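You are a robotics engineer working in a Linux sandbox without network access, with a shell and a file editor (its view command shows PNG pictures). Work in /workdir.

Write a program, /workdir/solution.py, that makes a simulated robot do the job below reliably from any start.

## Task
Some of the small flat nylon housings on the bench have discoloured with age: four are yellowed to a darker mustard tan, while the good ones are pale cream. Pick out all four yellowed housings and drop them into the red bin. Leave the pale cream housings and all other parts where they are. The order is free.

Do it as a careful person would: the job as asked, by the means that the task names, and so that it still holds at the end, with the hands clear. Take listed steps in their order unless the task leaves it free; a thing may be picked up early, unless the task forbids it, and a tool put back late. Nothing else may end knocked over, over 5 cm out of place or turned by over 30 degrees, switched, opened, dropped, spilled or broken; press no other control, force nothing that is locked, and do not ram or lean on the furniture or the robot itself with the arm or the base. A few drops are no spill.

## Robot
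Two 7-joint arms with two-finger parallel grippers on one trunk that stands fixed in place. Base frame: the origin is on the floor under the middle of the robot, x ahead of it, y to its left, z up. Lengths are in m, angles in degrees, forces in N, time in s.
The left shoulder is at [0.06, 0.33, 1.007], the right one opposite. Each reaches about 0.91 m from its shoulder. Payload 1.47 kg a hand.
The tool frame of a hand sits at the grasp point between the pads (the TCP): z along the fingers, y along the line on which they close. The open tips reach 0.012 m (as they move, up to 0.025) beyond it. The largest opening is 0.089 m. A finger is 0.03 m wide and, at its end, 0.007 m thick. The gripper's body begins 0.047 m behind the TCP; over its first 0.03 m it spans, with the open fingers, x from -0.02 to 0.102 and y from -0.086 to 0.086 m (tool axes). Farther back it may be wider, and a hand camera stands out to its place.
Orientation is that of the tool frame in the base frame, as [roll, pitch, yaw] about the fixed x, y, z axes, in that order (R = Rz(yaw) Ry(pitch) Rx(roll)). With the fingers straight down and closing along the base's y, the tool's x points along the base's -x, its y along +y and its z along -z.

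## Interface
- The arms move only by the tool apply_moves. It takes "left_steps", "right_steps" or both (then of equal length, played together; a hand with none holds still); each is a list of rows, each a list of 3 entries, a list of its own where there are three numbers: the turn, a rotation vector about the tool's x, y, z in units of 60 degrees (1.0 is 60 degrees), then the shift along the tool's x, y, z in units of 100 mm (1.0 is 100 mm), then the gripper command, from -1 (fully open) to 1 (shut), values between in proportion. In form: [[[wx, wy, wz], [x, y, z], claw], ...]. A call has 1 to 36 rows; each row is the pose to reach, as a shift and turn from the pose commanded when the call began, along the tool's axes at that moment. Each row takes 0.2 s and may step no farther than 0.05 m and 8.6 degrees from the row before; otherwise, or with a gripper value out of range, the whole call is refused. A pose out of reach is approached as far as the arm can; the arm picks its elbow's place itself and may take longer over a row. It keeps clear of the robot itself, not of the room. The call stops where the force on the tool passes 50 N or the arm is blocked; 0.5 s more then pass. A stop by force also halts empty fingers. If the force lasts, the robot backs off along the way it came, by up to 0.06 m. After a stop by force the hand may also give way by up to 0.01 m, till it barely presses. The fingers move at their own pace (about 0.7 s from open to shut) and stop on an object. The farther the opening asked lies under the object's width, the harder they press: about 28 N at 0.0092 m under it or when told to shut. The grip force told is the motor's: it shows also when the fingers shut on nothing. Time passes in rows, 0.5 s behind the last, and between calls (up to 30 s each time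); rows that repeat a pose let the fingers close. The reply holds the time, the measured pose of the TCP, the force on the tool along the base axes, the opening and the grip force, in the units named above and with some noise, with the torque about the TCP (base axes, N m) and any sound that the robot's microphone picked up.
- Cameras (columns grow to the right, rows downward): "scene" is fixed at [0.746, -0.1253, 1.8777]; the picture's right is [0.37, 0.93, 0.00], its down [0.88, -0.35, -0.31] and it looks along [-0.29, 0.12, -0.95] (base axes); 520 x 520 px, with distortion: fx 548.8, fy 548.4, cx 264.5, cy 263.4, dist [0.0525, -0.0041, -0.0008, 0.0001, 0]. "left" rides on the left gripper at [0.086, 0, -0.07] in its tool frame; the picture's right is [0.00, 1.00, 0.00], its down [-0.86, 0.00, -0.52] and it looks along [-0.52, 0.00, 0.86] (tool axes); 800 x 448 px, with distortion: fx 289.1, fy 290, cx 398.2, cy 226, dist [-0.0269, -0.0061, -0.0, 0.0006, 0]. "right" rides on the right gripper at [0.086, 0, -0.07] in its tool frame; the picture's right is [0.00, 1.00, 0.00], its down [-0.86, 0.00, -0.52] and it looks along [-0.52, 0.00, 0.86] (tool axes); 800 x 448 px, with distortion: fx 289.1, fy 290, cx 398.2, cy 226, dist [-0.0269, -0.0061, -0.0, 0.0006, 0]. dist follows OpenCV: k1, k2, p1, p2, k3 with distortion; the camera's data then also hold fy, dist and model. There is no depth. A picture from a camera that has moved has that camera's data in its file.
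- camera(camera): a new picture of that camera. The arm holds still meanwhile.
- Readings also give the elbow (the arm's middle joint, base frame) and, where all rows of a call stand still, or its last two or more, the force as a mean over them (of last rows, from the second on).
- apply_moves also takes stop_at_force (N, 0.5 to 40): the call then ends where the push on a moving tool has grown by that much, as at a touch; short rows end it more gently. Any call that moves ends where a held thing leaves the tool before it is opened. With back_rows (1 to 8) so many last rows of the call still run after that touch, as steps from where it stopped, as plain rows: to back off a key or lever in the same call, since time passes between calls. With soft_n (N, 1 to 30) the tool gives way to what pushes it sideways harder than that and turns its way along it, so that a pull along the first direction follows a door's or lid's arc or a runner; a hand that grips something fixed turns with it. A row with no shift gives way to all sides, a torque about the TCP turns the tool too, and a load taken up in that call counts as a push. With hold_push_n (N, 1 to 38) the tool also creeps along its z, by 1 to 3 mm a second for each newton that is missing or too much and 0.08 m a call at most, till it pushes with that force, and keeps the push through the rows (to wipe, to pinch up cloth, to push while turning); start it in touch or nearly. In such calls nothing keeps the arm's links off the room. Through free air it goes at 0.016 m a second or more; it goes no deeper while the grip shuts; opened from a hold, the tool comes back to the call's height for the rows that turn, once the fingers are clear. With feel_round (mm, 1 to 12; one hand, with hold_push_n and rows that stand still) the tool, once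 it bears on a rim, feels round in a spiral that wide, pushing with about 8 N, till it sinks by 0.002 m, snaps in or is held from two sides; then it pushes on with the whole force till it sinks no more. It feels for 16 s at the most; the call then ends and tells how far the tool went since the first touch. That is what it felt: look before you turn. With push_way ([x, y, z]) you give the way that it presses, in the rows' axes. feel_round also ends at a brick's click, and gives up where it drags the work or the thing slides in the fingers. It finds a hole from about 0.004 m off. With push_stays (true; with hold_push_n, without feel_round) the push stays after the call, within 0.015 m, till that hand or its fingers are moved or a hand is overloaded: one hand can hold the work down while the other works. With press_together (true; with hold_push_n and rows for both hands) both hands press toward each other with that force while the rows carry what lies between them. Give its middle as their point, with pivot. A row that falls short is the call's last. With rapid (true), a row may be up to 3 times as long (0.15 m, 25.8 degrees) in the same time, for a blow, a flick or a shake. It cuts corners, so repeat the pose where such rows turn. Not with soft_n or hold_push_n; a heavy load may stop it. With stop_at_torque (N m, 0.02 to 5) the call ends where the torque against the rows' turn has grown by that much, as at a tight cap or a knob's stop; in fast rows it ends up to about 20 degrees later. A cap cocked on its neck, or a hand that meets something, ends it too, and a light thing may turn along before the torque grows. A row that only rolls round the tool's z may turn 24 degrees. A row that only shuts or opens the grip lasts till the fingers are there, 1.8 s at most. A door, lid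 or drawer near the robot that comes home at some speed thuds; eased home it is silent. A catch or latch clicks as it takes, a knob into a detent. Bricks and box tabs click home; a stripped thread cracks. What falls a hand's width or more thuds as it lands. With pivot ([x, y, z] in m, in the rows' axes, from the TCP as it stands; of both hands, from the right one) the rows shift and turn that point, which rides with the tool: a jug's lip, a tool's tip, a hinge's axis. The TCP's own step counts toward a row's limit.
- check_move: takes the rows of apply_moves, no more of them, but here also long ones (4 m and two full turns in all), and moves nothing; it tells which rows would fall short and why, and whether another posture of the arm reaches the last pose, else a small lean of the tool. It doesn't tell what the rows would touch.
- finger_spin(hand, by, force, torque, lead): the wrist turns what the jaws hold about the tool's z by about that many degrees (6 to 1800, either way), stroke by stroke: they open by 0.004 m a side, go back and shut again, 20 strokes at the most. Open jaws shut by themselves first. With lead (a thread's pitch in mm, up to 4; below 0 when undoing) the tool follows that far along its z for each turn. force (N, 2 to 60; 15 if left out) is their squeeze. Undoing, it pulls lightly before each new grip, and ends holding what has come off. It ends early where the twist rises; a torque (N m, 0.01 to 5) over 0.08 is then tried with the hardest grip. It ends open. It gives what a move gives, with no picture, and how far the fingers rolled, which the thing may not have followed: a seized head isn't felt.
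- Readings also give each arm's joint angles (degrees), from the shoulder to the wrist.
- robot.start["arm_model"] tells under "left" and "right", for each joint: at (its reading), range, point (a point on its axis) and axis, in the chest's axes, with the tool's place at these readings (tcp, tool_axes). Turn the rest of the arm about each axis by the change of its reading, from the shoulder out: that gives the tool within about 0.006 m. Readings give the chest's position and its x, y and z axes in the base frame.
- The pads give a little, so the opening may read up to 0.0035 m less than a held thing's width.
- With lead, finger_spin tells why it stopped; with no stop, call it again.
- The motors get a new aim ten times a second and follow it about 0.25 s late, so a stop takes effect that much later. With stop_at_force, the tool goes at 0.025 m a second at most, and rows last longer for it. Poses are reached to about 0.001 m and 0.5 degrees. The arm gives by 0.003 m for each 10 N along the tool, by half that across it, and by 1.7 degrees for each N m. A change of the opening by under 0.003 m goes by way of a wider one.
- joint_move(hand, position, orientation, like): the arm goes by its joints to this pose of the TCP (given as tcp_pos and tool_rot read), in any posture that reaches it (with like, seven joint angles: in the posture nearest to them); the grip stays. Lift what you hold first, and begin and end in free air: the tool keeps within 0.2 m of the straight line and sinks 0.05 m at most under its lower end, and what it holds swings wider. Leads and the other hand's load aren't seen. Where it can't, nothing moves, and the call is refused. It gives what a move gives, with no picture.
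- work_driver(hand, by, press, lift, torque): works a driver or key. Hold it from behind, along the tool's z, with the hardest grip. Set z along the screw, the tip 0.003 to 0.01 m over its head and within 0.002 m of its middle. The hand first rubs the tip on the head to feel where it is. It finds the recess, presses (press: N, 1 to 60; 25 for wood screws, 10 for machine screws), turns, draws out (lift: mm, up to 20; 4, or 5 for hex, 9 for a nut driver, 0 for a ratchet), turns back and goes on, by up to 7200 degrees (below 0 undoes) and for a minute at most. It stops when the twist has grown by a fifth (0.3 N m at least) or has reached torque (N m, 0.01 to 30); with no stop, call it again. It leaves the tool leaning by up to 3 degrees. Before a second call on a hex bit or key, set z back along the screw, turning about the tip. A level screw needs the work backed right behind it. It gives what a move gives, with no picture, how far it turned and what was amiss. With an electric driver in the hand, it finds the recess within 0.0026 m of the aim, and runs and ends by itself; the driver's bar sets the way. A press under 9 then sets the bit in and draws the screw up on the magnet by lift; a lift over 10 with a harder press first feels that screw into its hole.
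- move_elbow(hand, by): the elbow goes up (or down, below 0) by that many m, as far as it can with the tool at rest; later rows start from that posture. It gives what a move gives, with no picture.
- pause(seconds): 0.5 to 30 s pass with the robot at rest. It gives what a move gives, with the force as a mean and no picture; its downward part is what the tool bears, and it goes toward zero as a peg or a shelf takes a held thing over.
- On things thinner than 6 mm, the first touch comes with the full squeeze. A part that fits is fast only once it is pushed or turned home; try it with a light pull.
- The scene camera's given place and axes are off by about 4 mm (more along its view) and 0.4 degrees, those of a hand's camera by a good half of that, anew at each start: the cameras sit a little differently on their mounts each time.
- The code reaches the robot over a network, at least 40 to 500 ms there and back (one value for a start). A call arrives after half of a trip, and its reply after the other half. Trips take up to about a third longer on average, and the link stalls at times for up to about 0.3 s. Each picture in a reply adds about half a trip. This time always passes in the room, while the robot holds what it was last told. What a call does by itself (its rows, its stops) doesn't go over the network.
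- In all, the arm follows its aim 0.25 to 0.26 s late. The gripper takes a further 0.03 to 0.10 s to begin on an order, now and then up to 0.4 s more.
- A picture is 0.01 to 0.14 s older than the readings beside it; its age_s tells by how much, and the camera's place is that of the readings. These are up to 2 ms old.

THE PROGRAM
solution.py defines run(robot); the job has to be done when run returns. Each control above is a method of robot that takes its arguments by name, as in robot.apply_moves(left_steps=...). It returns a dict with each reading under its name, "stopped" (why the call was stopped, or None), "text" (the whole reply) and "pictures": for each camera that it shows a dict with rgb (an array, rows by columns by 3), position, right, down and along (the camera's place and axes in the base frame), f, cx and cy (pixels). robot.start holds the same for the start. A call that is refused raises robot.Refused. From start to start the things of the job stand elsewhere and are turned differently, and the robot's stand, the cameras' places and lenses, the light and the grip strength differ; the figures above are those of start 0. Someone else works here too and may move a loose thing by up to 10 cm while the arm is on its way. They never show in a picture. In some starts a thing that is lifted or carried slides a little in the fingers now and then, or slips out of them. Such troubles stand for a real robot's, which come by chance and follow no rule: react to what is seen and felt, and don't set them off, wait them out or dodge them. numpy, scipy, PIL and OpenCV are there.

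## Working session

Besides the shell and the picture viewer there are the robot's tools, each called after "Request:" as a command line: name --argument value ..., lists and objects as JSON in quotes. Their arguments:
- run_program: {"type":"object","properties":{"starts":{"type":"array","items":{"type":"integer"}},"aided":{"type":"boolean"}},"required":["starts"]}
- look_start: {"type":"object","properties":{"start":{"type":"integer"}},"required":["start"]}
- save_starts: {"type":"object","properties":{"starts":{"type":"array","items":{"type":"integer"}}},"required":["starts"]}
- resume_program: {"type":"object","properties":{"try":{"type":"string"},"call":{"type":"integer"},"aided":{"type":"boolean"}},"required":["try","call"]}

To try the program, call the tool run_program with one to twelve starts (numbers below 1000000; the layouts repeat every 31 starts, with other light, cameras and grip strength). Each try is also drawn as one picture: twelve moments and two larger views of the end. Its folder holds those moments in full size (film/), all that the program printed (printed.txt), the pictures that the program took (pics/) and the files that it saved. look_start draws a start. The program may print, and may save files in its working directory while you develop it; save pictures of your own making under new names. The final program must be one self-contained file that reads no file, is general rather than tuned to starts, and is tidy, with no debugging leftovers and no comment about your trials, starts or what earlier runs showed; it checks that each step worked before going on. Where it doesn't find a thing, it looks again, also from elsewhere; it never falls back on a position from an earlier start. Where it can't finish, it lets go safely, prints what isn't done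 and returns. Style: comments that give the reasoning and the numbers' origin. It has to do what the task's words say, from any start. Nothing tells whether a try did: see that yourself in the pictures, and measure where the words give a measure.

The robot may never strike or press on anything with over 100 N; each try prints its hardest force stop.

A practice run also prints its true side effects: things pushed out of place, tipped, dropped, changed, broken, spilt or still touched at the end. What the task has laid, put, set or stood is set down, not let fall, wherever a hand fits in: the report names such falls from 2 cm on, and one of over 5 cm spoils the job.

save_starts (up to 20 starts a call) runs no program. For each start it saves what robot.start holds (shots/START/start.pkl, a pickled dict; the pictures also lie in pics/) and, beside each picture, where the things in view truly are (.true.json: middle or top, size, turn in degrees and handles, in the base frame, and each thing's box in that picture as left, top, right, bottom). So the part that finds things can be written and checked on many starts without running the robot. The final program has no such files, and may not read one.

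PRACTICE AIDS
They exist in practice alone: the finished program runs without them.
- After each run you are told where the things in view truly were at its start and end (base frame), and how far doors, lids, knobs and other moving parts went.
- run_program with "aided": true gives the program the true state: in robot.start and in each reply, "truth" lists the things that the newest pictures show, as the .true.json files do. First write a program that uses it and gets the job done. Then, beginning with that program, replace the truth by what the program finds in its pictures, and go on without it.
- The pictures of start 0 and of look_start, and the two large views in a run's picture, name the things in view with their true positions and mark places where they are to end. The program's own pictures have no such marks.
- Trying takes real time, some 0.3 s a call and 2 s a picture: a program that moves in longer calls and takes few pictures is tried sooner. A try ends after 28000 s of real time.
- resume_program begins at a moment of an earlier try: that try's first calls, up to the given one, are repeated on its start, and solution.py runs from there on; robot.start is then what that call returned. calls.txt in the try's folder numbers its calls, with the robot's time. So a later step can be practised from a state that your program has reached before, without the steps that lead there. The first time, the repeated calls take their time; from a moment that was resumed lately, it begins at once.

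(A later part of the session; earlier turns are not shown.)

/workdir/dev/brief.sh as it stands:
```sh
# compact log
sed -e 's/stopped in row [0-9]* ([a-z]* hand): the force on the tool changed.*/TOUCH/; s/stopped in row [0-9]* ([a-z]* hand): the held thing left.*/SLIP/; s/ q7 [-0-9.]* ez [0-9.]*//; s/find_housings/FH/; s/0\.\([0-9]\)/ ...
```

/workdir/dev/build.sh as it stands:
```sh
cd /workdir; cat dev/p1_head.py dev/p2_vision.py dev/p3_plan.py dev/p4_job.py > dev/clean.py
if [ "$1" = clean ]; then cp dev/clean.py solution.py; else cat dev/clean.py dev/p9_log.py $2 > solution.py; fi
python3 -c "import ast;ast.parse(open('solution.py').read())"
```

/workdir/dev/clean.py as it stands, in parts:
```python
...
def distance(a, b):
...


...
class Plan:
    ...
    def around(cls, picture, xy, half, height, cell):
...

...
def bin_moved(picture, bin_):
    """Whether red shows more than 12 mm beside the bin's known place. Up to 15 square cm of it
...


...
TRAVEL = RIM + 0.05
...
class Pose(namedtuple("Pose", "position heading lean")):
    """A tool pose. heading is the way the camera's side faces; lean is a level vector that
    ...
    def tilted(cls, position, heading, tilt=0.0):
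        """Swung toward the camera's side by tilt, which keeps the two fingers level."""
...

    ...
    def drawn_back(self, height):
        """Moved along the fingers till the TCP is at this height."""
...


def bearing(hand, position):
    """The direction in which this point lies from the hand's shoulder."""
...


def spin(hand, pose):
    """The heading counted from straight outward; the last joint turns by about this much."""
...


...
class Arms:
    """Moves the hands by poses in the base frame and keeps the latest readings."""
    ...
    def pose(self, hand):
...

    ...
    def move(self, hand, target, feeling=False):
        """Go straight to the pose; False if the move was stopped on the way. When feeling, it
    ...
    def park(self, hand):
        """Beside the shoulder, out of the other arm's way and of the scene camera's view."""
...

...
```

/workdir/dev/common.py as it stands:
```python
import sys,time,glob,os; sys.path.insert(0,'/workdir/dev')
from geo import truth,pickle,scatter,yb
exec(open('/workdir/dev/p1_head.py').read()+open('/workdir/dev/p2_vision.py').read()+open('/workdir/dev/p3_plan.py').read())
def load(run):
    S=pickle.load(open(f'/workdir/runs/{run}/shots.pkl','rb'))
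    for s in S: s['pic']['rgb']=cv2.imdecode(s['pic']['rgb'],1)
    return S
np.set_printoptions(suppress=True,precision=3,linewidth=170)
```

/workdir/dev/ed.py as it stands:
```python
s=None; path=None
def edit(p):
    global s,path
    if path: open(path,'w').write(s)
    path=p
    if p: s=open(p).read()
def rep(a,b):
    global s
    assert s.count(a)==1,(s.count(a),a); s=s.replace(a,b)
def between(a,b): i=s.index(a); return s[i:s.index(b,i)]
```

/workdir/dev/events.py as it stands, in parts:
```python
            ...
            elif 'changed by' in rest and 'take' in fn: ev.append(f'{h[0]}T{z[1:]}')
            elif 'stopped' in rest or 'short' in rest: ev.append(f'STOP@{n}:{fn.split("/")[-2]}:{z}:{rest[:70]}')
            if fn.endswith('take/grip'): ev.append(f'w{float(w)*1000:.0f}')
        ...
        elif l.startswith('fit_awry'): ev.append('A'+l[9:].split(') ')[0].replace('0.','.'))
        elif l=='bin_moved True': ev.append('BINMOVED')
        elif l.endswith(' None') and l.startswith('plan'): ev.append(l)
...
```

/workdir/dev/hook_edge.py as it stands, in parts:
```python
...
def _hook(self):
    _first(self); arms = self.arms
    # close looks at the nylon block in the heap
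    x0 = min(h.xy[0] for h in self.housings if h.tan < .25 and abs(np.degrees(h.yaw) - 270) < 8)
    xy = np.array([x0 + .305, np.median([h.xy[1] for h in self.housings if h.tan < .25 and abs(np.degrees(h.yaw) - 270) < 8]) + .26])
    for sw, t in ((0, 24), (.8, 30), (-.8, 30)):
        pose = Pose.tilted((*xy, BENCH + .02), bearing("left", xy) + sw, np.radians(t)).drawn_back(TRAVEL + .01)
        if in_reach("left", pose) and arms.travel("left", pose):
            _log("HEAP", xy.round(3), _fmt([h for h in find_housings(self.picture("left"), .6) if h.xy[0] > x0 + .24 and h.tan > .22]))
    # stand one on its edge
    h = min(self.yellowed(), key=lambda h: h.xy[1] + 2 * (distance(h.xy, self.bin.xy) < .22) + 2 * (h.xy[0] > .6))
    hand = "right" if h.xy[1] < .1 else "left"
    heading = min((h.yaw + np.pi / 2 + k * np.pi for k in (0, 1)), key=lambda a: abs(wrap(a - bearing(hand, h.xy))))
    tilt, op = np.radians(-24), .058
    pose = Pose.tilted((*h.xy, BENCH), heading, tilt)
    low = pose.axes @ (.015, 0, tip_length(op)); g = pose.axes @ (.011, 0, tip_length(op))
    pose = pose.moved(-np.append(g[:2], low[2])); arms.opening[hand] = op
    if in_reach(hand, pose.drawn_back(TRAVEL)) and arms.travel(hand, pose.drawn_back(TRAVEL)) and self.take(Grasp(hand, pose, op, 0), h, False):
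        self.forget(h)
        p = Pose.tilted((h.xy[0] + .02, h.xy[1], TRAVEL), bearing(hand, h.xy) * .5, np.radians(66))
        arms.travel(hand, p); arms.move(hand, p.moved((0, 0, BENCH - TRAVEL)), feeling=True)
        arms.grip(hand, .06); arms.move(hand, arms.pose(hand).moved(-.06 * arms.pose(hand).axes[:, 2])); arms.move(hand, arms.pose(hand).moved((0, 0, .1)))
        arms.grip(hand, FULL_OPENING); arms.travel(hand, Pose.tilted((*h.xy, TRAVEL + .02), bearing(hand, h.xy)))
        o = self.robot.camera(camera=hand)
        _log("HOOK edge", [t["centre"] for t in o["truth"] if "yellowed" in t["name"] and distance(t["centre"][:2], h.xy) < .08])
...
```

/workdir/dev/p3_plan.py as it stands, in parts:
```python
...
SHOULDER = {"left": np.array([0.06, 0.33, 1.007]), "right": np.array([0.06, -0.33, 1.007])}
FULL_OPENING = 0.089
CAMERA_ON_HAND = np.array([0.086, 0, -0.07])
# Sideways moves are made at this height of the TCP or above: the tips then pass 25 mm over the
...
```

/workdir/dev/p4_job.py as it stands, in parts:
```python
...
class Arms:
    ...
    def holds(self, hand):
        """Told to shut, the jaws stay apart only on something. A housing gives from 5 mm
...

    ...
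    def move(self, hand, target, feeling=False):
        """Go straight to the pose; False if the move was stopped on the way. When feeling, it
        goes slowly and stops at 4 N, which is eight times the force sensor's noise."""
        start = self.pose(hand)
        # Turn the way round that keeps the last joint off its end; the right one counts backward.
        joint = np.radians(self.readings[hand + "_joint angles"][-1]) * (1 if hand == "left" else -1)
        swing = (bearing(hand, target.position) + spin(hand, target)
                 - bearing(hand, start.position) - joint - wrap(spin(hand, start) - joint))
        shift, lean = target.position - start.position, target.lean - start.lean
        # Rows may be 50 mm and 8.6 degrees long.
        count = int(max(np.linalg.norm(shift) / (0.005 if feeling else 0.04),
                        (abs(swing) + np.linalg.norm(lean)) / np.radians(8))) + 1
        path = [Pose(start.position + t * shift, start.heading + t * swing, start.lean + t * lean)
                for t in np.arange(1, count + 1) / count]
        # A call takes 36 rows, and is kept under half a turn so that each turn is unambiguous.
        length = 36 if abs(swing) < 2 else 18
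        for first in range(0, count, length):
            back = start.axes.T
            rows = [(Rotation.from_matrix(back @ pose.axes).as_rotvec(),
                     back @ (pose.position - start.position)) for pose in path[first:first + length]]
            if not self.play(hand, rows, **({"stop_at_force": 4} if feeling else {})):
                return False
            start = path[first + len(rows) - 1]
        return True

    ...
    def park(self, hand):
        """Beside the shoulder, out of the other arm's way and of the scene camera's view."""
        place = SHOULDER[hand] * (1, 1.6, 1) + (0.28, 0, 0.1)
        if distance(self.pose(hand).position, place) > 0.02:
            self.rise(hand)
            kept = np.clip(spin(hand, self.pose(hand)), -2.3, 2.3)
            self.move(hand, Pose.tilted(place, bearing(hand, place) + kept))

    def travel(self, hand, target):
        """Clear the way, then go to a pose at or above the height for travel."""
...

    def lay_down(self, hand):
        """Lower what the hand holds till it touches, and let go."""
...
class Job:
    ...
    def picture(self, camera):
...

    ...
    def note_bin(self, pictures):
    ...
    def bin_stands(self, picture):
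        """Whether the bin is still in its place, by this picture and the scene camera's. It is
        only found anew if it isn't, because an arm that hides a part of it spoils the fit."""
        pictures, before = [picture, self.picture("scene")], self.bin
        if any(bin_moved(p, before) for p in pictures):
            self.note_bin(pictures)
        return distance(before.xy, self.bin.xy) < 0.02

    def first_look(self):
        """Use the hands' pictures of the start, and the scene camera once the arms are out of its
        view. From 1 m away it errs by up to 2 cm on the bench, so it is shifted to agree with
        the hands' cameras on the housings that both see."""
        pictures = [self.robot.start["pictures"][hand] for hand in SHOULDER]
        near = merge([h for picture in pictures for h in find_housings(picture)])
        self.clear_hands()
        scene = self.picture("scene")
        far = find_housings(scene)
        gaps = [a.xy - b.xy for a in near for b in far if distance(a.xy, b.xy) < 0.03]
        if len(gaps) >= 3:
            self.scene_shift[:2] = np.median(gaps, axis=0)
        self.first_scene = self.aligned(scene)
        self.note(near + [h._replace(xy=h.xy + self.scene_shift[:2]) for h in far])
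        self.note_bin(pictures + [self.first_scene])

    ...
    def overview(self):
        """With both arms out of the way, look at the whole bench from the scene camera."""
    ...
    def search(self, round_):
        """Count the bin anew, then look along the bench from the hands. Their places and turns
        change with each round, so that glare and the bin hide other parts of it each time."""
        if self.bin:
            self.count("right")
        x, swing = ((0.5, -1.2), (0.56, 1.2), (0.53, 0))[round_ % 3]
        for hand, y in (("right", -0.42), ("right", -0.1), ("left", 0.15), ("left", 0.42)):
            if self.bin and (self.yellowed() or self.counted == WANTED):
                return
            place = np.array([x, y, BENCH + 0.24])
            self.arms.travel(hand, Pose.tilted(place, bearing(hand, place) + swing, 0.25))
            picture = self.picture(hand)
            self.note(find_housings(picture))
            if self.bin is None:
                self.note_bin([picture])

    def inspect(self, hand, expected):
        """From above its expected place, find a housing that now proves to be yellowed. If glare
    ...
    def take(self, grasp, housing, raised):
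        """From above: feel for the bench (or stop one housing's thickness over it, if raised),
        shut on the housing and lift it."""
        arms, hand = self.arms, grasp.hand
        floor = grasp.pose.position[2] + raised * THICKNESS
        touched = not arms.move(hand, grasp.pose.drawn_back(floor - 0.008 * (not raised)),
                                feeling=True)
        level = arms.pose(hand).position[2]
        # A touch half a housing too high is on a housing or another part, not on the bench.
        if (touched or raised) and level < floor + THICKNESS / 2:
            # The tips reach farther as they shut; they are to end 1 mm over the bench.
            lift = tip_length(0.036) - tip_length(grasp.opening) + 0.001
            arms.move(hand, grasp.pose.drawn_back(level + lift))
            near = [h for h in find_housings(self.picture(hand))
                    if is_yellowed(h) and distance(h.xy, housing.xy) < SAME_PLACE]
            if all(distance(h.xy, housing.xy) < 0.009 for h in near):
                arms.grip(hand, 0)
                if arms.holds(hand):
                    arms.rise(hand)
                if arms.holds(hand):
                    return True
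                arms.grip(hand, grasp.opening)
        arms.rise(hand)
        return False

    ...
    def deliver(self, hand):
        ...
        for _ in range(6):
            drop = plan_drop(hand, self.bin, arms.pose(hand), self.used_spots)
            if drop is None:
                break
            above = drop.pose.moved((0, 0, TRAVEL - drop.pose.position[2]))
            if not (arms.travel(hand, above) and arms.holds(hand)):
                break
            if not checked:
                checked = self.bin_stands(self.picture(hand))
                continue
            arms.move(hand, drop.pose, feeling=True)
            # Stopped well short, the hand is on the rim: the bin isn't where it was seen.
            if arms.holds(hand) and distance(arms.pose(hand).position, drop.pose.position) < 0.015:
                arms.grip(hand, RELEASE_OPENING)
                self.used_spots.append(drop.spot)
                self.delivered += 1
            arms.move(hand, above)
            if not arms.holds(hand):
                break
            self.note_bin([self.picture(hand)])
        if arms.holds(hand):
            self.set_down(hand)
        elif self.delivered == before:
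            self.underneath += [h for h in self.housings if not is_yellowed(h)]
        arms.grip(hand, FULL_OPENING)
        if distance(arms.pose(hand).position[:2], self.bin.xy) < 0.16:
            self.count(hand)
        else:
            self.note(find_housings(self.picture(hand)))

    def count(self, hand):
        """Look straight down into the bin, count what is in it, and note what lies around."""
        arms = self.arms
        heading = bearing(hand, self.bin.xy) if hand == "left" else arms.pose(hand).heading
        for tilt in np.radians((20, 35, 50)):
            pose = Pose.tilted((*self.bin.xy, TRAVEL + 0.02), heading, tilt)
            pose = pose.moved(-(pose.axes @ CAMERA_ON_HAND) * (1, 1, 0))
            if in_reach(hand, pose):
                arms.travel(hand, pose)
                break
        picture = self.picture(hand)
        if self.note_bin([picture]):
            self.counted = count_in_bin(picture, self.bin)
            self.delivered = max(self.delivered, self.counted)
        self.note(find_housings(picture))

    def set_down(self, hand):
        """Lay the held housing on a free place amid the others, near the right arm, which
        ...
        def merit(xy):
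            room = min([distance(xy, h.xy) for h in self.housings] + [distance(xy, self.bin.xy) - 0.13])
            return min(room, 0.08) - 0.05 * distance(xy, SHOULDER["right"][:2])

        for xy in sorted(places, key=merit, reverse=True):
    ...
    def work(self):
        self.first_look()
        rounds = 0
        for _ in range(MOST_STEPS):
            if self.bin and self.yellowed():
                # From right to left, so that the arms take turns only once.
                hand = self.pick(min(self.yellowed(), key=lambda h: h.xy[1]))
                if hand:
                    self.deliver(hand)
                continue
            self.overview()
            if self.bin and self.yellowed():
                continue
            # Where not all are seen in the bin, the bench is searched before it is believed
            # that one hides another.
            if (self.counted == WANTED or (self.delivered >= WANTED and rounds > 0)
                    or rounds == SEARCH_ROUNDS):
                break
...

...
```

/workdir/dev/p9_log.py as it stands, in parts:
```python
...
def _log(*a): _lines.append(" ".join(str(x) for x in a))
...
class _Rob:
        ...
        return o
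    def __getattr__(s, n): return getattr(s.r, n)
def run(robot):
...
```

Request:
run_program --starts '[18,19,20]' --aided true

```text
start 18: the program ran to its end; ended at 735 s after 433 calls; force stops 0; side effects: none; picture: runs/010_start18/film.png
truly, at the start (base frame, m): yellowed nylon housing middle [0.537, -0.048, 0.864], turned -51.0 degrees; red scrap bin middle [0.651, -0.176, 0.9], turned -7.0 degrees; yellowed nylon housing middle [0.453, 0.198, 0.864], turned -12.0 degrees; yellowed nylon housing middle [0.652, 0.395, 0.864], turned 45.0 degrees; yellowed nylon housing middle [0.464, 0.132, 0.864], turned -125.0 degrees; pale nylon housing middle [0.534, 0.09, 0.864], turned -90.0 degrees
truly, at the end (base frame, m): yellowed nylon housing middle [0.622, -0.199, 0.868], turned -26.0 degrees; red scrap bin middle [0.651, -0.176, 0.9], turned -7.0 degrees; yellowed nylon housing middle [0.673, -0.208, 0.868], turned -74.0 degrees; yellowed nylon housing middle [0.628, 0.088, 0.864], turned 69.0 degrees; yellowed nylon housing middle [0.631, -0.155, 0.868], turned -126.0 degrees; nail brush middle [0.54, -0.38, 0.877], turned -10.0 degrees; parts tray middle [0.58, -0.55, 0.875], turned -90.0 degrees
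truly, parts that move: degreaser spray bottle trigger turns from 0 (shut) to 20 (open) degrees: -0 at the start, -0 to -0 on the way, -0 at the end; plunger of the slim contact block slides from 0 (shut) to 3 (open) mm: -0 at the start, -0 to -0 on the way, -0 at the end; tester power switch turns from -25 (shut) to 25 (open) degrees: -25 at the start, -25 to -25 on the way, -25 at the end; tester range dial turns from -80 (shut) to 80 (open) degrees: -80 at the start, -80 to -80 on the way, -80 at the end; lamp test key slides from 0 (shut) to 4 (open) mm: -0 at the start, -0 to -0 on the way, -0 at the end
Not done: 3 of 4 yellowed housings are in the bin and 0 seen on the bench.

start 19: the program ran to its end; ended at 250 s after 164 calls; force stops 0; side effects: none; picture: runs/010_start19/film.png
truly, at the start (base frame, m): yellowed nylon housing middle [0.661, -0.049, 0.864], turned 4.0 degrees; red scrap bin middle [0.52, -0.15, 0.9], turned -78.0 degrees; yellowed nylon housing middle [0.644, 0.221, 0.864], turned -77.0 degrees; yellowed nylon housing middle [0.566, 0.46, 0.864], turned 152.0 degrees; yellowed nylon housing middle [0.567, 0.361, 0.864], turned 153.0 degrees; parts tray middle [0.53, -0.55, 0.875], turned -90.0 degrees; nail brush middle [0.49, -0.38, 0.877], turned -10.0 degrees; degreaser spray bottle middle [0.66, -0.7, 0.972], turned -80.0 degrees; sponge middle [0.65, -0.37, 0.876]; pale nylon housing middle [0.484, 0.09, 0.864], turned -90.0 degrees; coil test key middle [0.772, -0.498, 0.924], slid to -0.0 (shut 0.0, open 0.004); lamp test key middle [0.772, -0.544, 0.924], slid to -0.0 (shut 0.0, open 0.004); tester range dial middle [0.766, -0.418, 0.929], turned to -80.0 degrees (shut -80.0, open 80.0); green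 pass bin middle [0.53, -0.83, 0.9], turned -90.0 degrees
truly, at the end (base frame, m): yellowed nylon housing middle [0.501, -0.146, 0.868], turned -55.0 degrees; red scrap bin middle [0.52, -0.15, 0.9], turned -78.0 degrees; yellowed nylon housing middle [0.537, -0.122, 0.868], turned -94.0 degrees; yellowed nylon housing middle [0.505, -0.184, 0.872], turned 8.0 degrees; yellowed nylon housing middle [0.552, -0.167, 0.868], turned 37.0 degrees; parts tray middle [0.53, -0.55, 0.875], turned -90.0 degrees; nail brush middle [0.49, -0.38, 0.877], turned -10.0 degrees; degreaser spray bottle trigger middle [0.655, -0.67, 1.04], turned to -0.0 degrees (shut 0.0, open 20.0); degreaser spray bottle middle [0.66, -0.7, 0.972], turned -80.0 degrees; sponge middle [0.65, -0.37, 0.876]; green pass bin middle [0.53, -0.83, 0.9], turned -90.0 degrees
truly, parts that move: coil test key slides from 0 (shut) to 4 (open) mm: -0 at the start, -0 to -0 on the way, -0 at the end; lamp test key slides from 0 (shut) to 4 (open) mm: -0 at the start, -0 to -0 on the way, -0 at the end; tester range dial turns from -80 (shut) to 80 (open) degrees: -80 at the start, -80 to -80 on the way, -80 at the end; kitchen scale tare button slides from 0 (shut) to 2 (open) mm: -0 at the start, -0 to -0 on the way, -0 at the end; plunger of the slim contact block slides from 0 (shut) to 3 (open) mm: -0 at the start, -0 to -0 on the way, -0 at the end; tester power switch turns from -25 (shut) to 25 (open) degrees: -25 at the start, -25 to -25 on the way, -25 at the end; degreaser spray bottle trigger turns from 0 (shut) to 20 (open) degrees: -0 at the start, -0 to -0 on the way, -0 at the end
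Done: 4 yellowed housings are in the bin and none is left on the bench.

start 20: the program ran to its end; ended at 269 s after 139 calls; force stops 0; side effects: none; picture: runs/010_start20/film.png
truly, at the start (base frame, m): yellowed nylon housing middle [0.749, -0.035, 0.864], turned 31.0 degrees; red scrap bin middle [0.57, -0.198, 0.9], turned 11.0 degrees; yellowed nylon housing middle [0.736, 0.073, 0.864], turned -89.0 degrees; yellowed nylon housing middle [0.644, 0.185, 0.864], turned 37.0 degrees; yellowed nylon housing middle [0.583, 0.321, 0.864], turned 88.0 degrees; pale nylon housing middle [0.584, -0.01, 0.864], turned -90.0 degrees; pale nylon housing middle [0.684, -0.11, 0.864], turned -90.0 degrees
truly, at the end (base frame, m): yellowed nylon housing middle [0.542, -0.239, 0.868], turned 33.0 degrees; red scrap bin middle [0.57, -0.198, 0.9], turned 11.0 degrees; yellowed nylon housing middle [0.535, -0.222, 0.876], turned -165.0 degrees; yellowed nylon housing middle [0.599, -0.23, 0.868], turned 94.0 degrees; yellowed nylon housing middle [0.543, -0.187, 0.868], turned 102.0 degrees; nail brush middle [0.59, -0.48, 0.877], turned -10.0 degrees; parts tray middle [0.63, -0.65, 0.875], turned -90.0 degrees
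truly, parts that move: kitchen scale tare button slides from 0 (shut) to 2 (open) mm: -0 at the start, -0 to -0 on the way, -0 at the end; tester power switch turns from -25 (shut) to 25 (open) degrees: -25 at the start, -25 to -25 on the way, -25 at the end; tester range dial turns from -80 (shut) to 80 (open) degrees: -80 at the start, -80 to -80 on the way, -80 at the end
Done: 4 yellowed housings are in the bin and none is left on the bench.
```

```bash
cd /workdir; grep -h HEAP runs/010*/log.txt | cut -c1-220; sed -i 's/\[:1300\]/[:900]/' dev/events.py; python3 dev/events.py $(cd runs; ls -d 010*) | sed 's/stopped in row[^S]*as muc/touch/g'; sh dev/brief.sh 010_start18 140 | grep -v "^bin_moved\|^FH\|camera" | awk '/lay_down\/grip/{c++} c==1' | head -32
```

```text
HEAP [0.836 0.347] []
HEAP [0.836 0.347] []
HEAP [0.836 0.347] []
HEAP [0.786 0.348] []
HEAP [0.786 0.348] [H(0.853,0.012 312 tan0.22 m0.91)]
HEAP [0.786 0.348] []
HEAP [0.882 0.252] []
start18 lT.886 i rT.881 w39 
   [bin Bin(.689,-.177 3)] BINMOVED C1 | i i i i i rT.882 w36 C2 | i rT.882 w36 
   [bin Bin(.600,-.256 4)] BINMOVED C3 | i lT.882 w36 STOP@97:arrive:0.988: ['left hand out of reach, approached as far as the arm can: row 12 (r STOP@98:arrive:0.989: ['left hand out of reach, approached as far as the arm can: row 1 (ro STOP@100:lay_down:0.885:touch i i i lT.882 w36 STOP@121:arrive:0.99: ['left hand out of reach, approached as far as the arm can: row 4 (ro STOP@122:arrive:0.99: ['left hand out of reach, approached as far as the arm can: row 1 (ro STOP@124:lay_down:0.886:touch i i i lT.882 w36 STOP@146:arrive:0.989: ['left hand out of reach, approached as far as the arm can: row 4 (ro STOP@147:arrive:0.989: ['left hand out of reach, approached
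start19 lT.886 i rT.881 w39 
   [bin Bin(.496,-.115 295)] BINMOVED C1 | i lT.882 w0 w56 i i i lT.882 w39 C2 | i lT.882 w36 
   [bin Bin(.608,-.133 294)] BINMOVED STOP@93:deliver:0.97:touchh STOP@97:deliver:0.969:touchh STOP@101:deliver:0.968:touchh STOP@105:deliver:0.968:touchh STOP@109:deliver:0.968:touchh STOP@114:lay_down:0.888:touch i BINMOVED lT.882 w36 C3 | i lT.882 w36 C4 |
start20 i rT.884 w39 
   [bin Bin(.544,-.233 22)] BINMOVED SLIP@24(0.556,-0.223,0.928) C1 | i rT.886 w0 w56 i i rT.885 w36 SLIP@55(0.63,-0.08,0.991) C1 | i lT.882 w36 
   [bin Bin(.542,-.120 23)] BINMOVED C2 | i lT.882 w36 C3 | i rT.883 w39 C3 | C3 | S S S S
102 t176.2 deliver/set_down/lay_down/grip left 5 P([.63  .087 .886] h-23 t-0) w .0497  
103 t177.5 set_down/lay_down/rise/move left 3 P([.632 .088 .99 ] h-23 t0) w .0497  
104 t179.6 work/_hook2/deliver/grip left 5 P([.632 .086 .99 ] h-23 t-0) w .0887  
106 t184.2 overview/clear_hands/park/move left 14 P([.34  .527 1.106] h36 t0) w .0887  
find_bin Bin(.649,-.179 -6)
plan_grasp [left P([.621 .087 .882] h-22 t0) .056 [left 2]]
108 t189.2 pick/travel/arrive/move left 14 P([.62  .089 .992] h-22 t0) w .0887  
110 t191.6 pick/inspect/arrive/move left 3 P([.536 .018 1.001] h-22 t-0) w .0887  
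112 t193.7 pick/inspect/arrive/move left 5 P([.613 .2   1.003] h-22 t0) w .0887  
plan_grasp [left P([.628 .089 .882] h-22 t0) .056 [left 2]]
115 t195.8 pick/travel/arrive/move left 3 P([.627 .088 .992] h-22 t0) w .0554  
116 t201.2 work/pick/take/move left 24 P([.629 .089 .882] h-22 t0) w .0554 TOUCH
117 t202.1 work/pick/take/move left 1 P([.628 .089 .885] h-22 t-0) w .0554  
119 t204.4 work/pick/take/grip left 5 P([.628 .09  .885] h-22 t-0) w .0359  
120 t205.8 pick/take/rise/move left 3 P([.629 .09  .989] h-22 t-0) w .0359  
plan_drop [P([ .66  -.157  .936] h-6 t30) 3]
121 t208.1 deliver/travel/arrive/move left 7 P([ .644 -.04   .99 ] h-14 t16) w .0359  ['left hand out of reach, approached as far as the arm
122 t209.7 deliver/travel/arrive/move left 3 P([ .644 -.044  .99 ] h-13 t16) w .0359  ['left hand out of reach, approached as far as the arm
123 t211.3 set_down/travel/arrive/move left 4 P([.628 .087 .99 ] h-23 t-0) w .0359  
124 t216.7 deliver/set_down/lay_down/move left 25 P([.631 .088 .886] h-23 t0) w .0359 TOUCH
125 t217.6 deliver/set_down/lay_down/move left 1 P([.631 .088 .886] h-23 t0) w .0359  
```

```bash
cd /workdir/dev; python3 - <<'E'
from common import *
st=pickle.load(open('/workdir/shots/0/start.pkl','rb'))
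for h in ('left','right'):
    m=st['arm_model'][h]; J=m['joints'] if isinstance(m,dict) and 'joints' in m else m
    print(h,[(j['at'],j['range']) for j in J], J[0]['axis'])
import glob
for run in ['007_start1','007_start4','007_start7','007_start11','009_start15','009_start16','010_start18','010_start19']:
    S=pickle.load(open(f'/workdir/runs/{run}/shots.pkl','rb')); print(run); n=0
    for s in S:
        if s['cam']=='left' and s['by'] in('take','deliver') and n<4 or (run=='010_start18' and s['cam']=='left' and s['n']<95 and s['by']=='_hook'):
            n+=s['by']!='_hook'; t=s['state']; print('  ',s['n'],s['by'][:4],np.round(t['left_tcp_pos'],2),np.round(t['left_joint angles']).astype(int),np.round(t['left_elbow'],2))
E
```

```text
Traceback (most recent call last):
  File "<stdin>", line 5, in <module>
TypeError: string indices must be integers, not 'str'
```

```bash
cd /workdir/dev; python3 - <<'E'
from common import *
st=pickle.load(open('/workdir/shots/0/start.pkl','rb'))
print(str(st['arm_model']['left'])[:1100])
for run in ['007_start4','007_start7','009_start15','010_start18','010_start19']:
    S=pickle.load(open(f'/workdir/runs/{run}/shots.pkl','rb')); print(run); n=0
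    for s in S:
        if s['cam']=='left' and s['by'] in('take','deliver') and n<4:
            n+=1; t=s['state']; print('  ',s['n'],s['by'][:4],np.round(t['left_tcp_pos'],2),np.round(t['left_joint angles']).astype(int),np.round(t['left_elbow'],2))
E
```

```text
{'at': [35.36, -9.99, 1.55, 91.51, 0.27, 98.47, -143.08], 'range': [[-175.0, 175.0], [-116.0, 118.0], [-175.0, 175.0], [-3.0, 181.0], [-175.0, 175.0], [-95.0, 178.0], [-175.0, 175.0]], 'point': [[0.06, 0.33, 0.0], [0.06, 0.33, 0.0], [0.0186, 0.3594, 0.2886], [0.0599, 0.3283, 0.2977], [0.3214, 0.1314, 0.4248], [0.3214, 0.1314, 0.4248], [0.3821, 0.0857, 0.3278]], 'axis': [[0.0, 0.0, -1.0], [0.5788, 0.8155, 0.0], [0.1414, -0.1004, -0.9849], [0.6003, 0.7998, 0.0047], [-0.7907, 0.5943, -0.1473], [0.6008, 0.7994, 0.0], [0.0, 0.0, 1.0]], 'slides': [False, False, False, False, False, False, False], 'tcp': [0.3821, 0.0857, 0.178], 'tool_axes': [[-1.0, 0.0002, 0.0], [0.0002, 1.0, 0.0], [0.0, 0.0, -1.0]]}
007_start4
   9 take [0.69 0.08 0.89] [ 38  41 -24  78  17  57  -4] [0.25 0.21 1.2 ]
   13 deli [ 0.61 -0.18  0.99] [ 65  52 -34  50   2  64  53] [0.2  0.11 1.15]
   28 take [0.75 0.1  0.89] [ 36  48 -26  70  18  51   7] [0.28 0.2  1.17]
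   32 deli [ 0.59 -0.14  0.99] [ 63  45 -32  58   7  68  48] [0.19 0.13 1.18]
007_start7
   59 take [0.47 0.26 0.88] [  79  -12  -68  136  -15   50 -129] [0.1  0.39 1.3 ]
   65 deli [ 0.57 -0.22  0.99] [ 78  50 -47  62  18  54  34] [0.15 0.1  1.17]
   81 take [0.49 0.42 0.88] [ 59   1 -71 131   0  48 -62] [0.11 0.34 1.3 ]
009_start15
   75 take [0.69 0.2  0.89] [ 28  40 -24  77  16  66 -75] [0.27 0.24 1.2 ]
   80 deli [ 0.54 -0.29  0.99] [ 69  52 -29  52  11  53  23] [0.18 0.1  1.15]
   117 take [0.55 0.35 0.88] [ 114  -25 -111  118  -28   56   -8] [0.16 0.44 1.27]
   143 deli [0.63 0.04 0.99] [171 -64 -92  59 -66 102  25] [0.33 0.32 1.14]
010_start18
   13 take [0.46 0.13 0.89] [ 67  26 -46 103  13  82 -18] [0.16 0.2  1.25]
   94 take [0.66 0.39 0.88] [ 126  -54 -108   88  -52   77  -23] [0.25 0.5  1.16]
   105 deli [0.63 0.09 0.99] [162 -66 -86  67 -69 103  30] [0.33 0.36 1.13]
   118 take [0.63 0.09 0.89] [156 -74 -89  80 -74  94  35] [0.34 0.4  1.09]
010_start19
   14 take [0.56 0.36 0.89] [ 20  26 -37 101  34  78  36] [0.23 0.3  1.25]
   49 take [0.64 0.22 0.89] [ 30  30 -24  92  13  60  16] [0.23 0.25 1.24]
   66 take [0.65 0.16 0.89] [ 20  33  -5  85   3  62 -89] [0.25 0.26 1.23]
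   70 deli [ 0.53 -0.13  0.99] [ 43  41   3  55  -2  84 -54] [0.23 0.17 1.19]
```

```bash
cd /workdir; grep -n "^9[0-9] " runs/010_start18/log.txt | cut -c1-130 | head -8; cat > dev/probe.py <<'E'


def run(robot):
    arms = Arms(robot); hand = "left"; arms.opening[hand] = 0
    def show(t):
        r = arms.readings; print(t, r["time"], np.round(r["left_tcp_pos"], 3), np.round(r["left_joint angles"]).astype(int), r["left_grip_width"], r.get("stopped"))
    show("start")
    for up in (0.05, 0.12):
        arms.move(hand, arms.pose(hand).drawn_back(TRAVEL + up)); show("up")
        r = arms.readings; pose = arms.pose(hand)
        like = [-np.degrees(bearing(hand, pose.position)), 30, 0, 90, 0, 60, np.degrees(spin(hand, pose))]
        try:
            arms.readings = robot.joint_move(hand=hand, position=list(r["left_tcp_pos"]), orientation=list(r["left_tool_rot"]), like=like)
            show("jm"); print(arms.readings["text"][:300]); break
        except robot.Refused as e:
            print("refused", e)
    print(robot.start["arm_model"]["right"]["axis"][0] if "arm_model" in robot.start else "")
E
cat dev/clean.py dev/probe.py > solution.py
```

```text
155:90 camera scene bin_stands #32
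159:91 t151.3 pick/travel/arrive/move left 1 P([0.654 0.395 0.99 ] h-46 t-0) w 0.0561 q7 -27.2 ez 1.1953  
160:92 t156.8 work/pick/take/move left 24 P([0.657 0.394 0.882] h-46 t-0) w 0.0561 q7 -23.0 ez 1.1644 stopped in row 24 (left hand
161:93 t158.4 work/pick/take/move left 1 P([0.655 0.394 0.885] h-46 t-0) w 0.0561 q7 -22.9 ez 1.1623  
162:94 camera left take #33
164:95 t160.7 work/pick/take/grip left 5 P([0.655 0.394 0.885] h-46 t1) w 0.0361 q7 -22.9 ez 1.1666  
165:96 t162.1 pick/take/rise/move left 3 P([0.654 0.395 0.99 ] h-46 t1) w 0.0361 q7 -26.8 ez 1.1927  
167:97 t165.4 deliver/travel/arrive/move left 14 P([ 0.659 -0.064  0.988] h-13 t25) w 0.0361 q7 53.8 ez 1.1276  ['left hand out of
```

Request:
resume_program --try "010_start18" --call 96 --aided true

```text
start 18: the program ran to its end; ended at 163 s after 4 calls; force stops 0; side effects: nylon is still touched; picture: runs/011_start18/film.png
truly, at the start (base frame, m): yellowed nylon housing middle [0.537, -0.048, 0.864], turned -51.0 degrees; red scrap bin middle [0.651, -0.176, 0.9], turned -7.0 degrees; yellowed nylon housing middle [0.453, 0.198, 0.864], turned -12.0 degrees; yellowed nylon housing middle [0.652, 0.395, 0.864], turned 45.0 degrees; yellowed nylon housing middle [0.464, 0.132, 0.864], turned -125.0 degrees; pale nylon housing middle [0.534, 0.09, 0.864], turned -90.0 degrees
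truly, at the end (base frame, m): yellowed nylon housing middle [0.632, -0.205, 0.868], turned -29.0 degrees; red scrap bin middle [0.651, -0.176, 0.9], turned -7.0 degrees; yellowed nylon housing middle [0.673, -0.202, 0.872], turned -75.0 degrees; yellowed nylon housing middle [0.65, 0.399, 1.088], turned 45.0 degrees; yellowed nylon housing middle [0.634, -0.153, 0.868], turned -122.0 degrees; long rail clamp middle [0.793, 0.42, 0.866], turned -90.0 degrees; relay socket middle [0.844, 0.411, 0.899], turned 117.0 degrees; short rail clamp middle [0.795, 0.447, 0.866], turned -81.0 degrees; relay socket middle [0.832, 0.427, 0.885], turned -70.0 degrees; grey terminal block with a red wire middle [0.794, 0.351, 0.864], turned -90.0 degrees; relay socket middle [0.83, 0.431, 0.869], turned -67.0 degrees; relay socket middle [0.837, 0.489, 0.885], turned -50.0 degrees; two-pole nylon block middle [0.839, 0.349, 0.868], turned -121.0 degrees; smoked plug-in relay middle [0.858, 0.394, 0.874], turned -62.0 degrees; two-pole barrier strip middle [0.821, 0.295, 0.87], turned -94.0 degrees; relay socket middle [0.818, 0.495, 0.869], turned -89.0 degrees
truly, parts that move: degreaser spray bottle trigger turns from 0 (shut) to 20 (open) degrees: -0 at the start, -0 to -0 on the way, -0 at the end; tester power switch turns from -25 (shut) to 25 (open) degrees: -25 at the start, -25 to -25 on the way, -25 at the end; tester range dial turns from -80 (shut) to 80 (open) degrees: -80 at the start, -80 to -80 on the way, -80 at the end; coil test key slides from 0 (shut) to 4 (open) mm: -0 at the start, -0 to -0 on the way, -0 at the end; lamp test key slides from 0 (shut) to 4 (open) mm: -0 at the start, -0 to -0 on the way, -0 at the end; front contact leaf slides from 0 (shut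) to 7 (open) mm: -0 at the start, -0 to -0 on the way, -0 at the end; rear contact leaf slides from 0 (shut) to 7 (open) mm: -0 at the start, -0 to -0 on the way, -0 at the end
start 160.0 [0.654 0.394 0.99 ] [ 127  -48 -104   78  -46   88  -27] 0.036 None
up 161.0 [0.654 0.395 1.039] [ 131  -46 -103   69  -45   95  -29] 0.036 None
refused it found no way there; nothing moved
up 162.3 [0.655 0.394 1.109] [ 142  -46 -106   50  -46  107  -33] 0.036 None
refused it found no way there; nothing moved
[0.0, 0.0, 1.0]
```

```bash
cd /workdir; cat > dev/probe.py <<'E'


def run(robot):
    arms = Arms(robot); hand = "left"; arms.opening[hand] = 0
    def show(t):
        r = arms.readings; print(t, r["time"], np.round(r["left_tcp_pos"], 2), np.round(r["left_joint angles"]).astype(int), r["left_grip_width"], r.get("stopped"))
    def jm():
        r = arms.readings; pose = arms.pose(hand)
        like = [-np.degrees(bearing(hand, pose.position)), 10, 0, 110, 0, 60, np.degrees(spin(hand, pose))]
        try:
            arms.readings = robot.joint_move(hand=hand, position=list(r["left_tcp_pos"]), orientation=list(r["left_tool_rot"]), like=like)
            show("jm")
        except robot.Refused as e:
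            print("refused", e)
    def go(x, y, z=TRAVEL):
        p = np.array([x, y, z]); arms.move(hand, Pose.tilted(p, bearing(hand, p))); show("go")
    show("start")
    go(.5, .37, TRAVEL + .08); jm()
    go(.655, .394); go(.6, 0); go(.655, .394)
    arms.park(hand); show("park"); go(.655, .394)
    arms.park(hand); show("park"); jm(); go(.655, .394)
    go(.42, .3); go(.42, .1); go(.42, .45); go(.655, .394)
E
cat dev/clean.py dev/probe.py > solution.py
```

```text
(no output)
```

Request:
resume_program --try "010_start18" --call 96 --aided true

```text
start 18: the program ran to its end; ended at 192 s after 14 calls; force stops 0; side effects: none; picture: runs/012_start18/film.png
truly, at the start (base frame, m): yellowed nylon housing middle [0.537, -0.048, 0.864], turned -51.0 degrees; red scrap bin middle [0.651, -0.176, 0.9], turned -7.0 degrees; yellowed nylon housing middle [0.453, 0.198, 0.864], turned -12.0 degrees; yellowed nylon housing middle [0.652, 0.395, 0.864], turned 45.0 degrees; yellowed nylon housing middle [0.464, 0.132, 0.864], turned -125.0 degrees; pale nylon housing middle [0.534, 0.09, 0.864], turned -90.0 degrees
truly, at the end (base frame, m): yellowed nylon housing middle [0.632, -0.205, 0.868], turned -29.0 degrees; red scrap bin middle [0.651, -0.176, 0.9], turned -7.0 degrees; yellowed nylon housing middle [0.673, -0.202, 0.872], turned -75.0 degrees; yellowed nylon housing middle [0.492, 0.458, 0.864], turned 126.0 degrees; yellowed nylon housing middle [0.634, -0.153, 0.868], turned -122.0 degrees; long rail clamp middle [0.793, 0.42, 0.866], turned -90.0 degrees; short rail clamp middle [0.795, 0.447, 0.866], turned -81.0 degrees; grey terminal block with a red wire middle [0.794, 0.351, 0.864], turned -90.0 degrees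; relay socket middle [0.832, 0.427, 0.885], turned -70.0 degrees; relay socket middle [0.844, 0.411, 0.899], turned 117.0 degrees; relay socket middle [0.83, 0.431, 0.869], turned -67.0 degrees; two-pole nylon block middle [0.839, 0.349, 0.868], turned -121.0 degrees; two-pole barrier strip middle [0.821, 0.295, 0.87], turned -94.0 degrees; relay socket middle [0.818, 0.495, 0.869], turned -89.0 degrees; smoked plug-in relay middle [0.858, 0.394, 0.874], turned -62.0 degrees; relay socket middle [0.837, 0.489, 0.885], turned -50.0 degrees
start 160.0 [0.65 0.39 0.99] [ 127  -48 -104   78  -46   88  -27] 0.036 None
go 162.1 [0.5  0.37 1.07] [ 79 -28 -67 107 -26  85  21] 0.036 None
jm 164.6 [0.5  0.37 1.07] [ -5  -7   0 108   0  79   0] 0.036 None
go 166.4 [0.65 0.39 0.99] [-6 24 -1 81  0 74  0] 0.036 None
go 169.1 [0.6  0.   0.99] [23 35 14 66 -8 80  4] 0.036 None
go 171.9 [0.66 0.39 0.99] [-5 26 -1 79  1 75  0] 0.036 None
park 174.6 [0.37 0.51 1.1 ] [-16 -23 -11 118  -4  84   6] 0.0 stopped in row 10 (left hand): the held thing left the tool; the commanded pose is now the measured one
go 177.1 [0.66 0.39 0.99] [-5 26 -1 79  1 76  0] 0.0 None
park 179.8 [0.34 0.53 1.1 ] [-18 -27 -13 119  -6  87   6] 0.0 None
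jm 181.0 [0.34 0.53 1.1 ] [-34 -26  -1 119  -1  87   1] 0.0 None
go 183.7 [0.66 0.39 0.99] [-16  26  13  79  -6  76   4] 0.0 None
go 185.7 [0.42 0.3  0.99] [-16 -24  18 136   8  67  -7] 0.0 None
go 187.6 [0.42 0.1  0.99] [ -2 -10  33 122   6  67  -5] 0.0 None
go 190.1 [0.42 0.45 0.99] [-26 -18   7 131   3  67  -3] 0.0 None
go 192.1 [0.66 0.39 0.99] [-16  26  13  79  -7  76   4] 0.0 None
```

```bash
cd /workdir; python3 - <<'E'
exec(open('dev/ed.py').read())
edit('dev/p4_job.py')
rep('''            self.move(hand, Pose.tilted(place, bearing(hand, place) + kept))
''','''            if self.move(hand, Pose.tilted(place, bearing(hand, place) + kept)):
                self.unwind(hand)

    def unwind(self, hand):
        """With the hand near the shoulder, joints 1 and 3 lie almost in line and drift against
        each other, till the first meets its end when the arm reaches across to the bin. Here
        they can be set back while the tool hardly moves."""
        position, angles = self.readings[hand + "_tcp_pos"], self.readings[hand + "_joint angles"]
        if abs(angles[2]) > 25:
            first = -SIDE[hand] * float(np.degrees(bearing(hand, np.array(position))))
            try:
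                self.readings = self.robot.joint_move(
                    hand=hand, position=position, orientation=self.readings[hand + "_tool_rot"],
                    like=[first, -25, 0, angles[3], 0, angles[5], angles[6]])
            except self.robot.Refused:
                pass    # Nothing has moved, and the arm can work on as it is.
''')
rep('''        # Turn the way round that keeps the last joint off its end; the right one counts backward.
        joint = np.radians(self.readings[hand + "_joint angles"][-1]) * (1 if hand == "left" else -1)
''','''        # Turn the way round that keeps the last joint off its end.
        joint = SIDE[hand] * np.radians(self.readings[hand + "_joint angles"][-1])
''')
rep(between('''        """Whether the bin is still in its place''','''    def first_look'''),'''        """Whether the bin is still in its place, by this picture and the scene camera's. If not,
        it is found anew, though only roughly where an arm hides a part of it."""
        pictures = [picture, self.picture("scene")]
        if not any(bin_moved(p, self.bin) for p in pictures):
            return True
        self.note_bin(pictures)
        return False

''')
rep('''                checked = self.bin_stands(self.picture(hand))
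                continue
''','''                checked = True
                if not self.bin_stands(self.picture(hand)):
                    self.look_into_bin(hand)
                    continue
''')
rep('''            self.note_bin([self.picture(hand)])
        if arms.holds(hand):
            self.set_down(hand)
        elif self.delivered == before:
''','''            self.look_into_bin(hand)
        if arms.holds(hand):
            self.set_down(hand)
            return
        if self.delivered == before:
''')
rep('''            self.count(hand)
''','''            self.look_into_bin(hand)
''')
rep('''self.count("right")''','''self.look_into_bin("right")''')
rep('''    def count(self, hand):
        """Look straight down into the bin, count what is in it, and note what lies around."""''','''    def look_into_bin(self, hand):
        """From straight above the bin, note its place, what is in it and what lies around."""''')
rep('''            return min(room, 0.08) - 0.05 * distance(xy, SHOULDER["right"][:2])
''','''            return min(room, 0.065) - 0.15 * distance(xy, SHOULDER["right"][:2])
''')
rep('''        if arms.holds(hand):
            arms.lay_down(hand)

    # -- the whole''','''        self.overview()

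    # -- the whole''')
edit('dev/p3_plan.py')
rep('''FULL_OPENING = 0.089
''','''SIDE = {"left": 1, "right": -1}     # the right arm's joints count the other way round
FULL_OPENING = 0.089
''')
edit('dev/p9_log.py')
rep('''    def __getattr__(s, n)''','''    def joint_move(s, **k):
        was = s.last[k["hand"] + "_joint angles"]
        try: o = s.last = s.r.joint_move(**k); s.n += 1
        except s.Refused as e: _log("JM refused", k["hand"], was); raise
        _log(s.n, "JM", k["hand"], was, o[k["hand"] + "_joint angles"], o["stopped"]); return o
    def __getattr__(s, n)''')
edit('dev/events.py')
rep("""        elif l=='bin_moved True'""","""        elif 'JM' in l[:8]: ev.append('J'+('!' if 'refused' in l else l.split()[2][0]))
        elif l=='bin_moved True'""")
rep("""ev.append(f'STOP@{n}:{fn.split("/")[-2]}:{z}:{rest[:70]}')""","""ev.append(f'STOP@{n}:{fn.split("/")[-2]}:{z}:'+('touch' if 'changed by' in rest else rest[55:110]))""")
edit('dev/hook_edge.py')
rep(between("    # close looks at","    # stand one"),"")
rep('''    heading = min(''','''    arms.travel(hand, Pose.tilted((*h.xy, TRAVEL), bearing(hand, h.xy))); h = self.inspect(hand, h) or h
    heading = min(''')
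edit(None)
E
sed -i "s/'count'/'look_into_bin'/g" dev/t4.py; sh dev/build.sh x dev/hook_edge.py
```

```text
(no output)
```

Request:
run_program --starts '[18,19,22]' --aided true

```text
start 18: the program ran to its end; ended at 243 s after 133 calls; force stops 0; side effects: nylon was pushed out of place; picture: runs/013_start18/film.png
truly, at the start (base frame, m): yellowed nylon housing middle [0.537, -0.048, 0.864], turned -51.0 degrees; red scrap bin middle [0.651, -0.176, 0.9], turned -7.0 degrees; yellowed nylon housing middle [0.453, 0.198, 0.864], turned -12.0 degrees; yellowed nylon housing middle [0.652, 0.395, 0.864], turned 45.0 degrees; yellowed nylon housing middle [0.464, 0.132, 0.864], turned -125.0 degrees; pale nylon housing middle [0.534, 0.09, 0.864], turned -90.0 degrees
truly, at the end (base frame, m): yellowed nylon housing middle [0.622, -0.199, 0.868], turned -22.0 degrees; red scrap bin middle [0.651, -0.176, 0.9], turned -7.0 degrees; yellowed nylon housing middle [0.641, -0.16, 0.868], turned -70.0 degrees; yellowed nylon housing middle [0.673, -0.204, 0.868], turned 79.0 degrees; yellowed nylon housing middle [0.665, -0.159, 0.887], turned -5.0 degrees; nail brush middle [0.54, -0.38, 0.877], turned -10.0 degrees; parts tray middle [0.58, -0.55, 0.875], turned -90.0 degrees; degreaser spray bottle middle [0.71, -0.7, 0.972], turned -80.0 degrees; green pass bin middle [0.58, -0.83, 0.9], turned -90.0 degrees
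truly, parts that move: degreaser spray bottle trigger turns from 0 (shut) to 20 (open) degrees: -0 at the start, -0 to -0 on the way, -0 at the end; tester power switch turns from -25 (shut) to 25 (open) degrees: -25 at the start, -25 to -25 on the way, -25 at the end; tester range dial turns from -80 (shut) to 80 (open) degrees: -80 at the start, -80 to -80 on the way, -80 at the end; coil test key slides from 0 (shut) to 4 (open) mm: -0 at the start, -0 to -0 on the way, -0 at the end; lamp test key slides from 0 (shut) to 4 (open) mm: -0 at the start, -0 to -0 on the way, -0 at the end; front contact leaf slides from 0 (shut) to 7 (open) mm: -0 at the start, -0 to -0 on the way, -0 at the end
Done: 4 yellowed housings are in the bin and none is left on the bench.

start 19: the program ran to its end; ended at 210 s after 120 calls; force stops 0; side effects: none; picture: runs/013_start19/film.png
truly, at the start (base frame, m): yellowed nylon housing middle [0.661, -0.049, 0.864], turned 4.0 degrees; red scrap bin middle [0.52, -0.15, 0.9], turned -78.0 degrees; yellowed nylon housing middle [0.644, 0.221, 0.864], turned -77.0 degrees; yellowed nylon housing middle [0.566, 0.46, 0.864], turned 152.0 degrees; yellowed nylon housing middle [0.567, 0.361, 0.864], turned 153.0 degrees; parts tray middle [0.53, -0.55, 0.875], turned -90.0 degrees; nail brush middle [0.49, -0.38, 0.877], turned -10.0 degrees; degreaser spray bottle middle [0.66, -0.7, 0.972], turned -80.0 degrees; sponge middle [0.65, -0.37, 0.876]; pale nylon housing middle [0.484, 0.09, 0.864], turned -90.0 degrees; coil test key middle [0.772, -0.498, 0.924], slid to -0.0 (shut 0.0, open 0.004); lamp test key middle [0.772, -0.544, 0.924], slid to -0.0 (shut 0.0, open 0.004); tester range dial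 middle [0.766, -0.418, 0.929], turned to -80.0 degrees (shut -80.0, open 80.0); green pass bin middle [0.53, -0.83, 0.9], turned -90.0 degrees
truly, at the end (base frame, m): yellowed nylon housing middle [0.489, -0.138, 0.868], turned -57.0 degrees; red scrap bin middle [0.52, -0.15, 0.9], turned -77.0 degrees; yellowed nylon housing middle [0.529, -0.121, 0.868], turned -149.0 degrees; yellowed nylon housing middle [0.546, -0.167, 0.868], turned 32.0 degrees; yellowed nylon housing middle [0.458, -0.173, 0.868], turned -171.0 degrees; parts tray middle [0.53, -0.55, 0.875], turned -90.0 degrees; nail brush middle [0.49, -0.38, 0.877], turned -10.0 degrees; degreaser spray bottle trigger middle [0.655, -0.67, 1.04], turned to -0.0 degrees (shut 0.0, open 20.0); degreaser spray bottle middle [0.66, -0.7, 0.972], turned -80.0 degrees; sponge middle [0.65, -0.37, 0.876]; green pass bin middle [0.53, -0.83, 0.9], turned -90.0 degrees
truly, parts that move: coil test key slides from 0 (shut) to 4 (open) mm: -0 at the start, -0 to -0 on the way, -0 at the end; lamp test key slides from 0 (shut) to 4 (open) mm: -0 at the start, -0 to -0 on the way, -0 at the end; tester range dial turns from -80 (shut) to 80 (open) degrees: -80 at the start, -80 to -80 on the way, -80 at the end; kitchen scale tare button slides from 0 (shut) to 2 (open) mm: -0 at the start, -0 to -0 on the way, -0 at the end; tester power switch turns from -25 (shut) to 25 (open) degrees: -25 at the start, -25 to -25 on the way, -25 at the end; degreaser spray bottle trigger turns from 0 (shut) to 20 (open) degrees: -0 at the start, -0 to -0 on the way, -0 at the end
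Done: 4 yellowed housings are in the bin and none is left on the bench.

start 22: the program ran to its end; ended at 209 s after 101 calls; force stops 0; side effects: nylon on the floor; nylon was dropped, not set down; picture: runs/013_start22/film.png
truly, at the start (base frame, m): yellowed nylon housing middle [0.656, -0.116, 0.864], turned 119.0 degrees; red scrap bin middle [0.548, -0.264, 0.9], turned 100.0 degrees; yellowed nylon housing middle [0.658, 0.102, 0.864], turned 105.0 degrees; yellowed nylon housing middle [0.404, 0.206, 0.864], turned -33.0 degrees; yellowed nylon housing middle [0.501, 0.354, 0.864], turned -105.0 degrees; pale nylon housing middle [0.584, 0.15, 0.864], turned -90.0 degrees; pale nylon housing middle [0.484, 0.04, 0.864], turned -90.0 degrees; pale nylon housing middle [0.584, -0.06, 0.864], turned -90.0 degrees
truly, at the end (base frame, m): yellowed nylon housing middle [0.575, -0.278, 0.868], turned 34.0 degrees; red scrap bin middle [0.548, -0.264, 0.9], turned 100.0 degrees; yellowed nylon housing middle [0.525, -0.26, 0.868], turned 30.0 degrees; yellowed nylon housing middle [0.136, 0.23, 0.004], turned -99.0 degrees; yellowed nylon housing middle [0.528, -0.296, 0.872], turned -174.0 degrees; nail brush middle [0.49, -0.43, 0.877], turned -10.0 degrees; parts tray middle [0.53, -0.6, 0.875], turned -90.0 degrees; sponge middle [0.65, -0.42, 0.876]; degreaser spray bottle middle [0.66, -0.75, 0.972], turned -80.0 degrees
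truly, parts that move: kitchen scale tare button slides from 0 (shut) to 2 (open) mm: -0 at the start, -0 to -0 on the way, -0 at the end; degreaser spray bottle trigger turns from 0 (shut) to 20 (open) degrees: -0 at the start, -0 to -0 on the way, -0 at the end; tester power switch turns from -25 (shut) to 25 (open) degrees: -25 at the start, -25 to -25 on the way, -25 at the end; tester range dial turns from -80 (shut) to 80 (open) degrees: -80 at the start, -80 to -80 on the way, -80 at the end; coil test key slides from 0 (shut) to 4 (open) mm: -0 at the start, -0 to -0 on the way, -0 at the end; lamp test key slides from 0 (shut) to 4 (open) mm: -0 at the start, -0 to -0 on the way, -0 at the end; front contact leaf slides from 0 (shut) to 7 (open) mm: -0 at the start, -0 to -0 on the way, -0 at the end; rear contact leaf slides from 0 (shut) to 7 (open) mm: -0 at the start, -0 to -0 on the way, -0 at the end
Done: 4 yellowed housings are in the bin and none is left on the bench.
```

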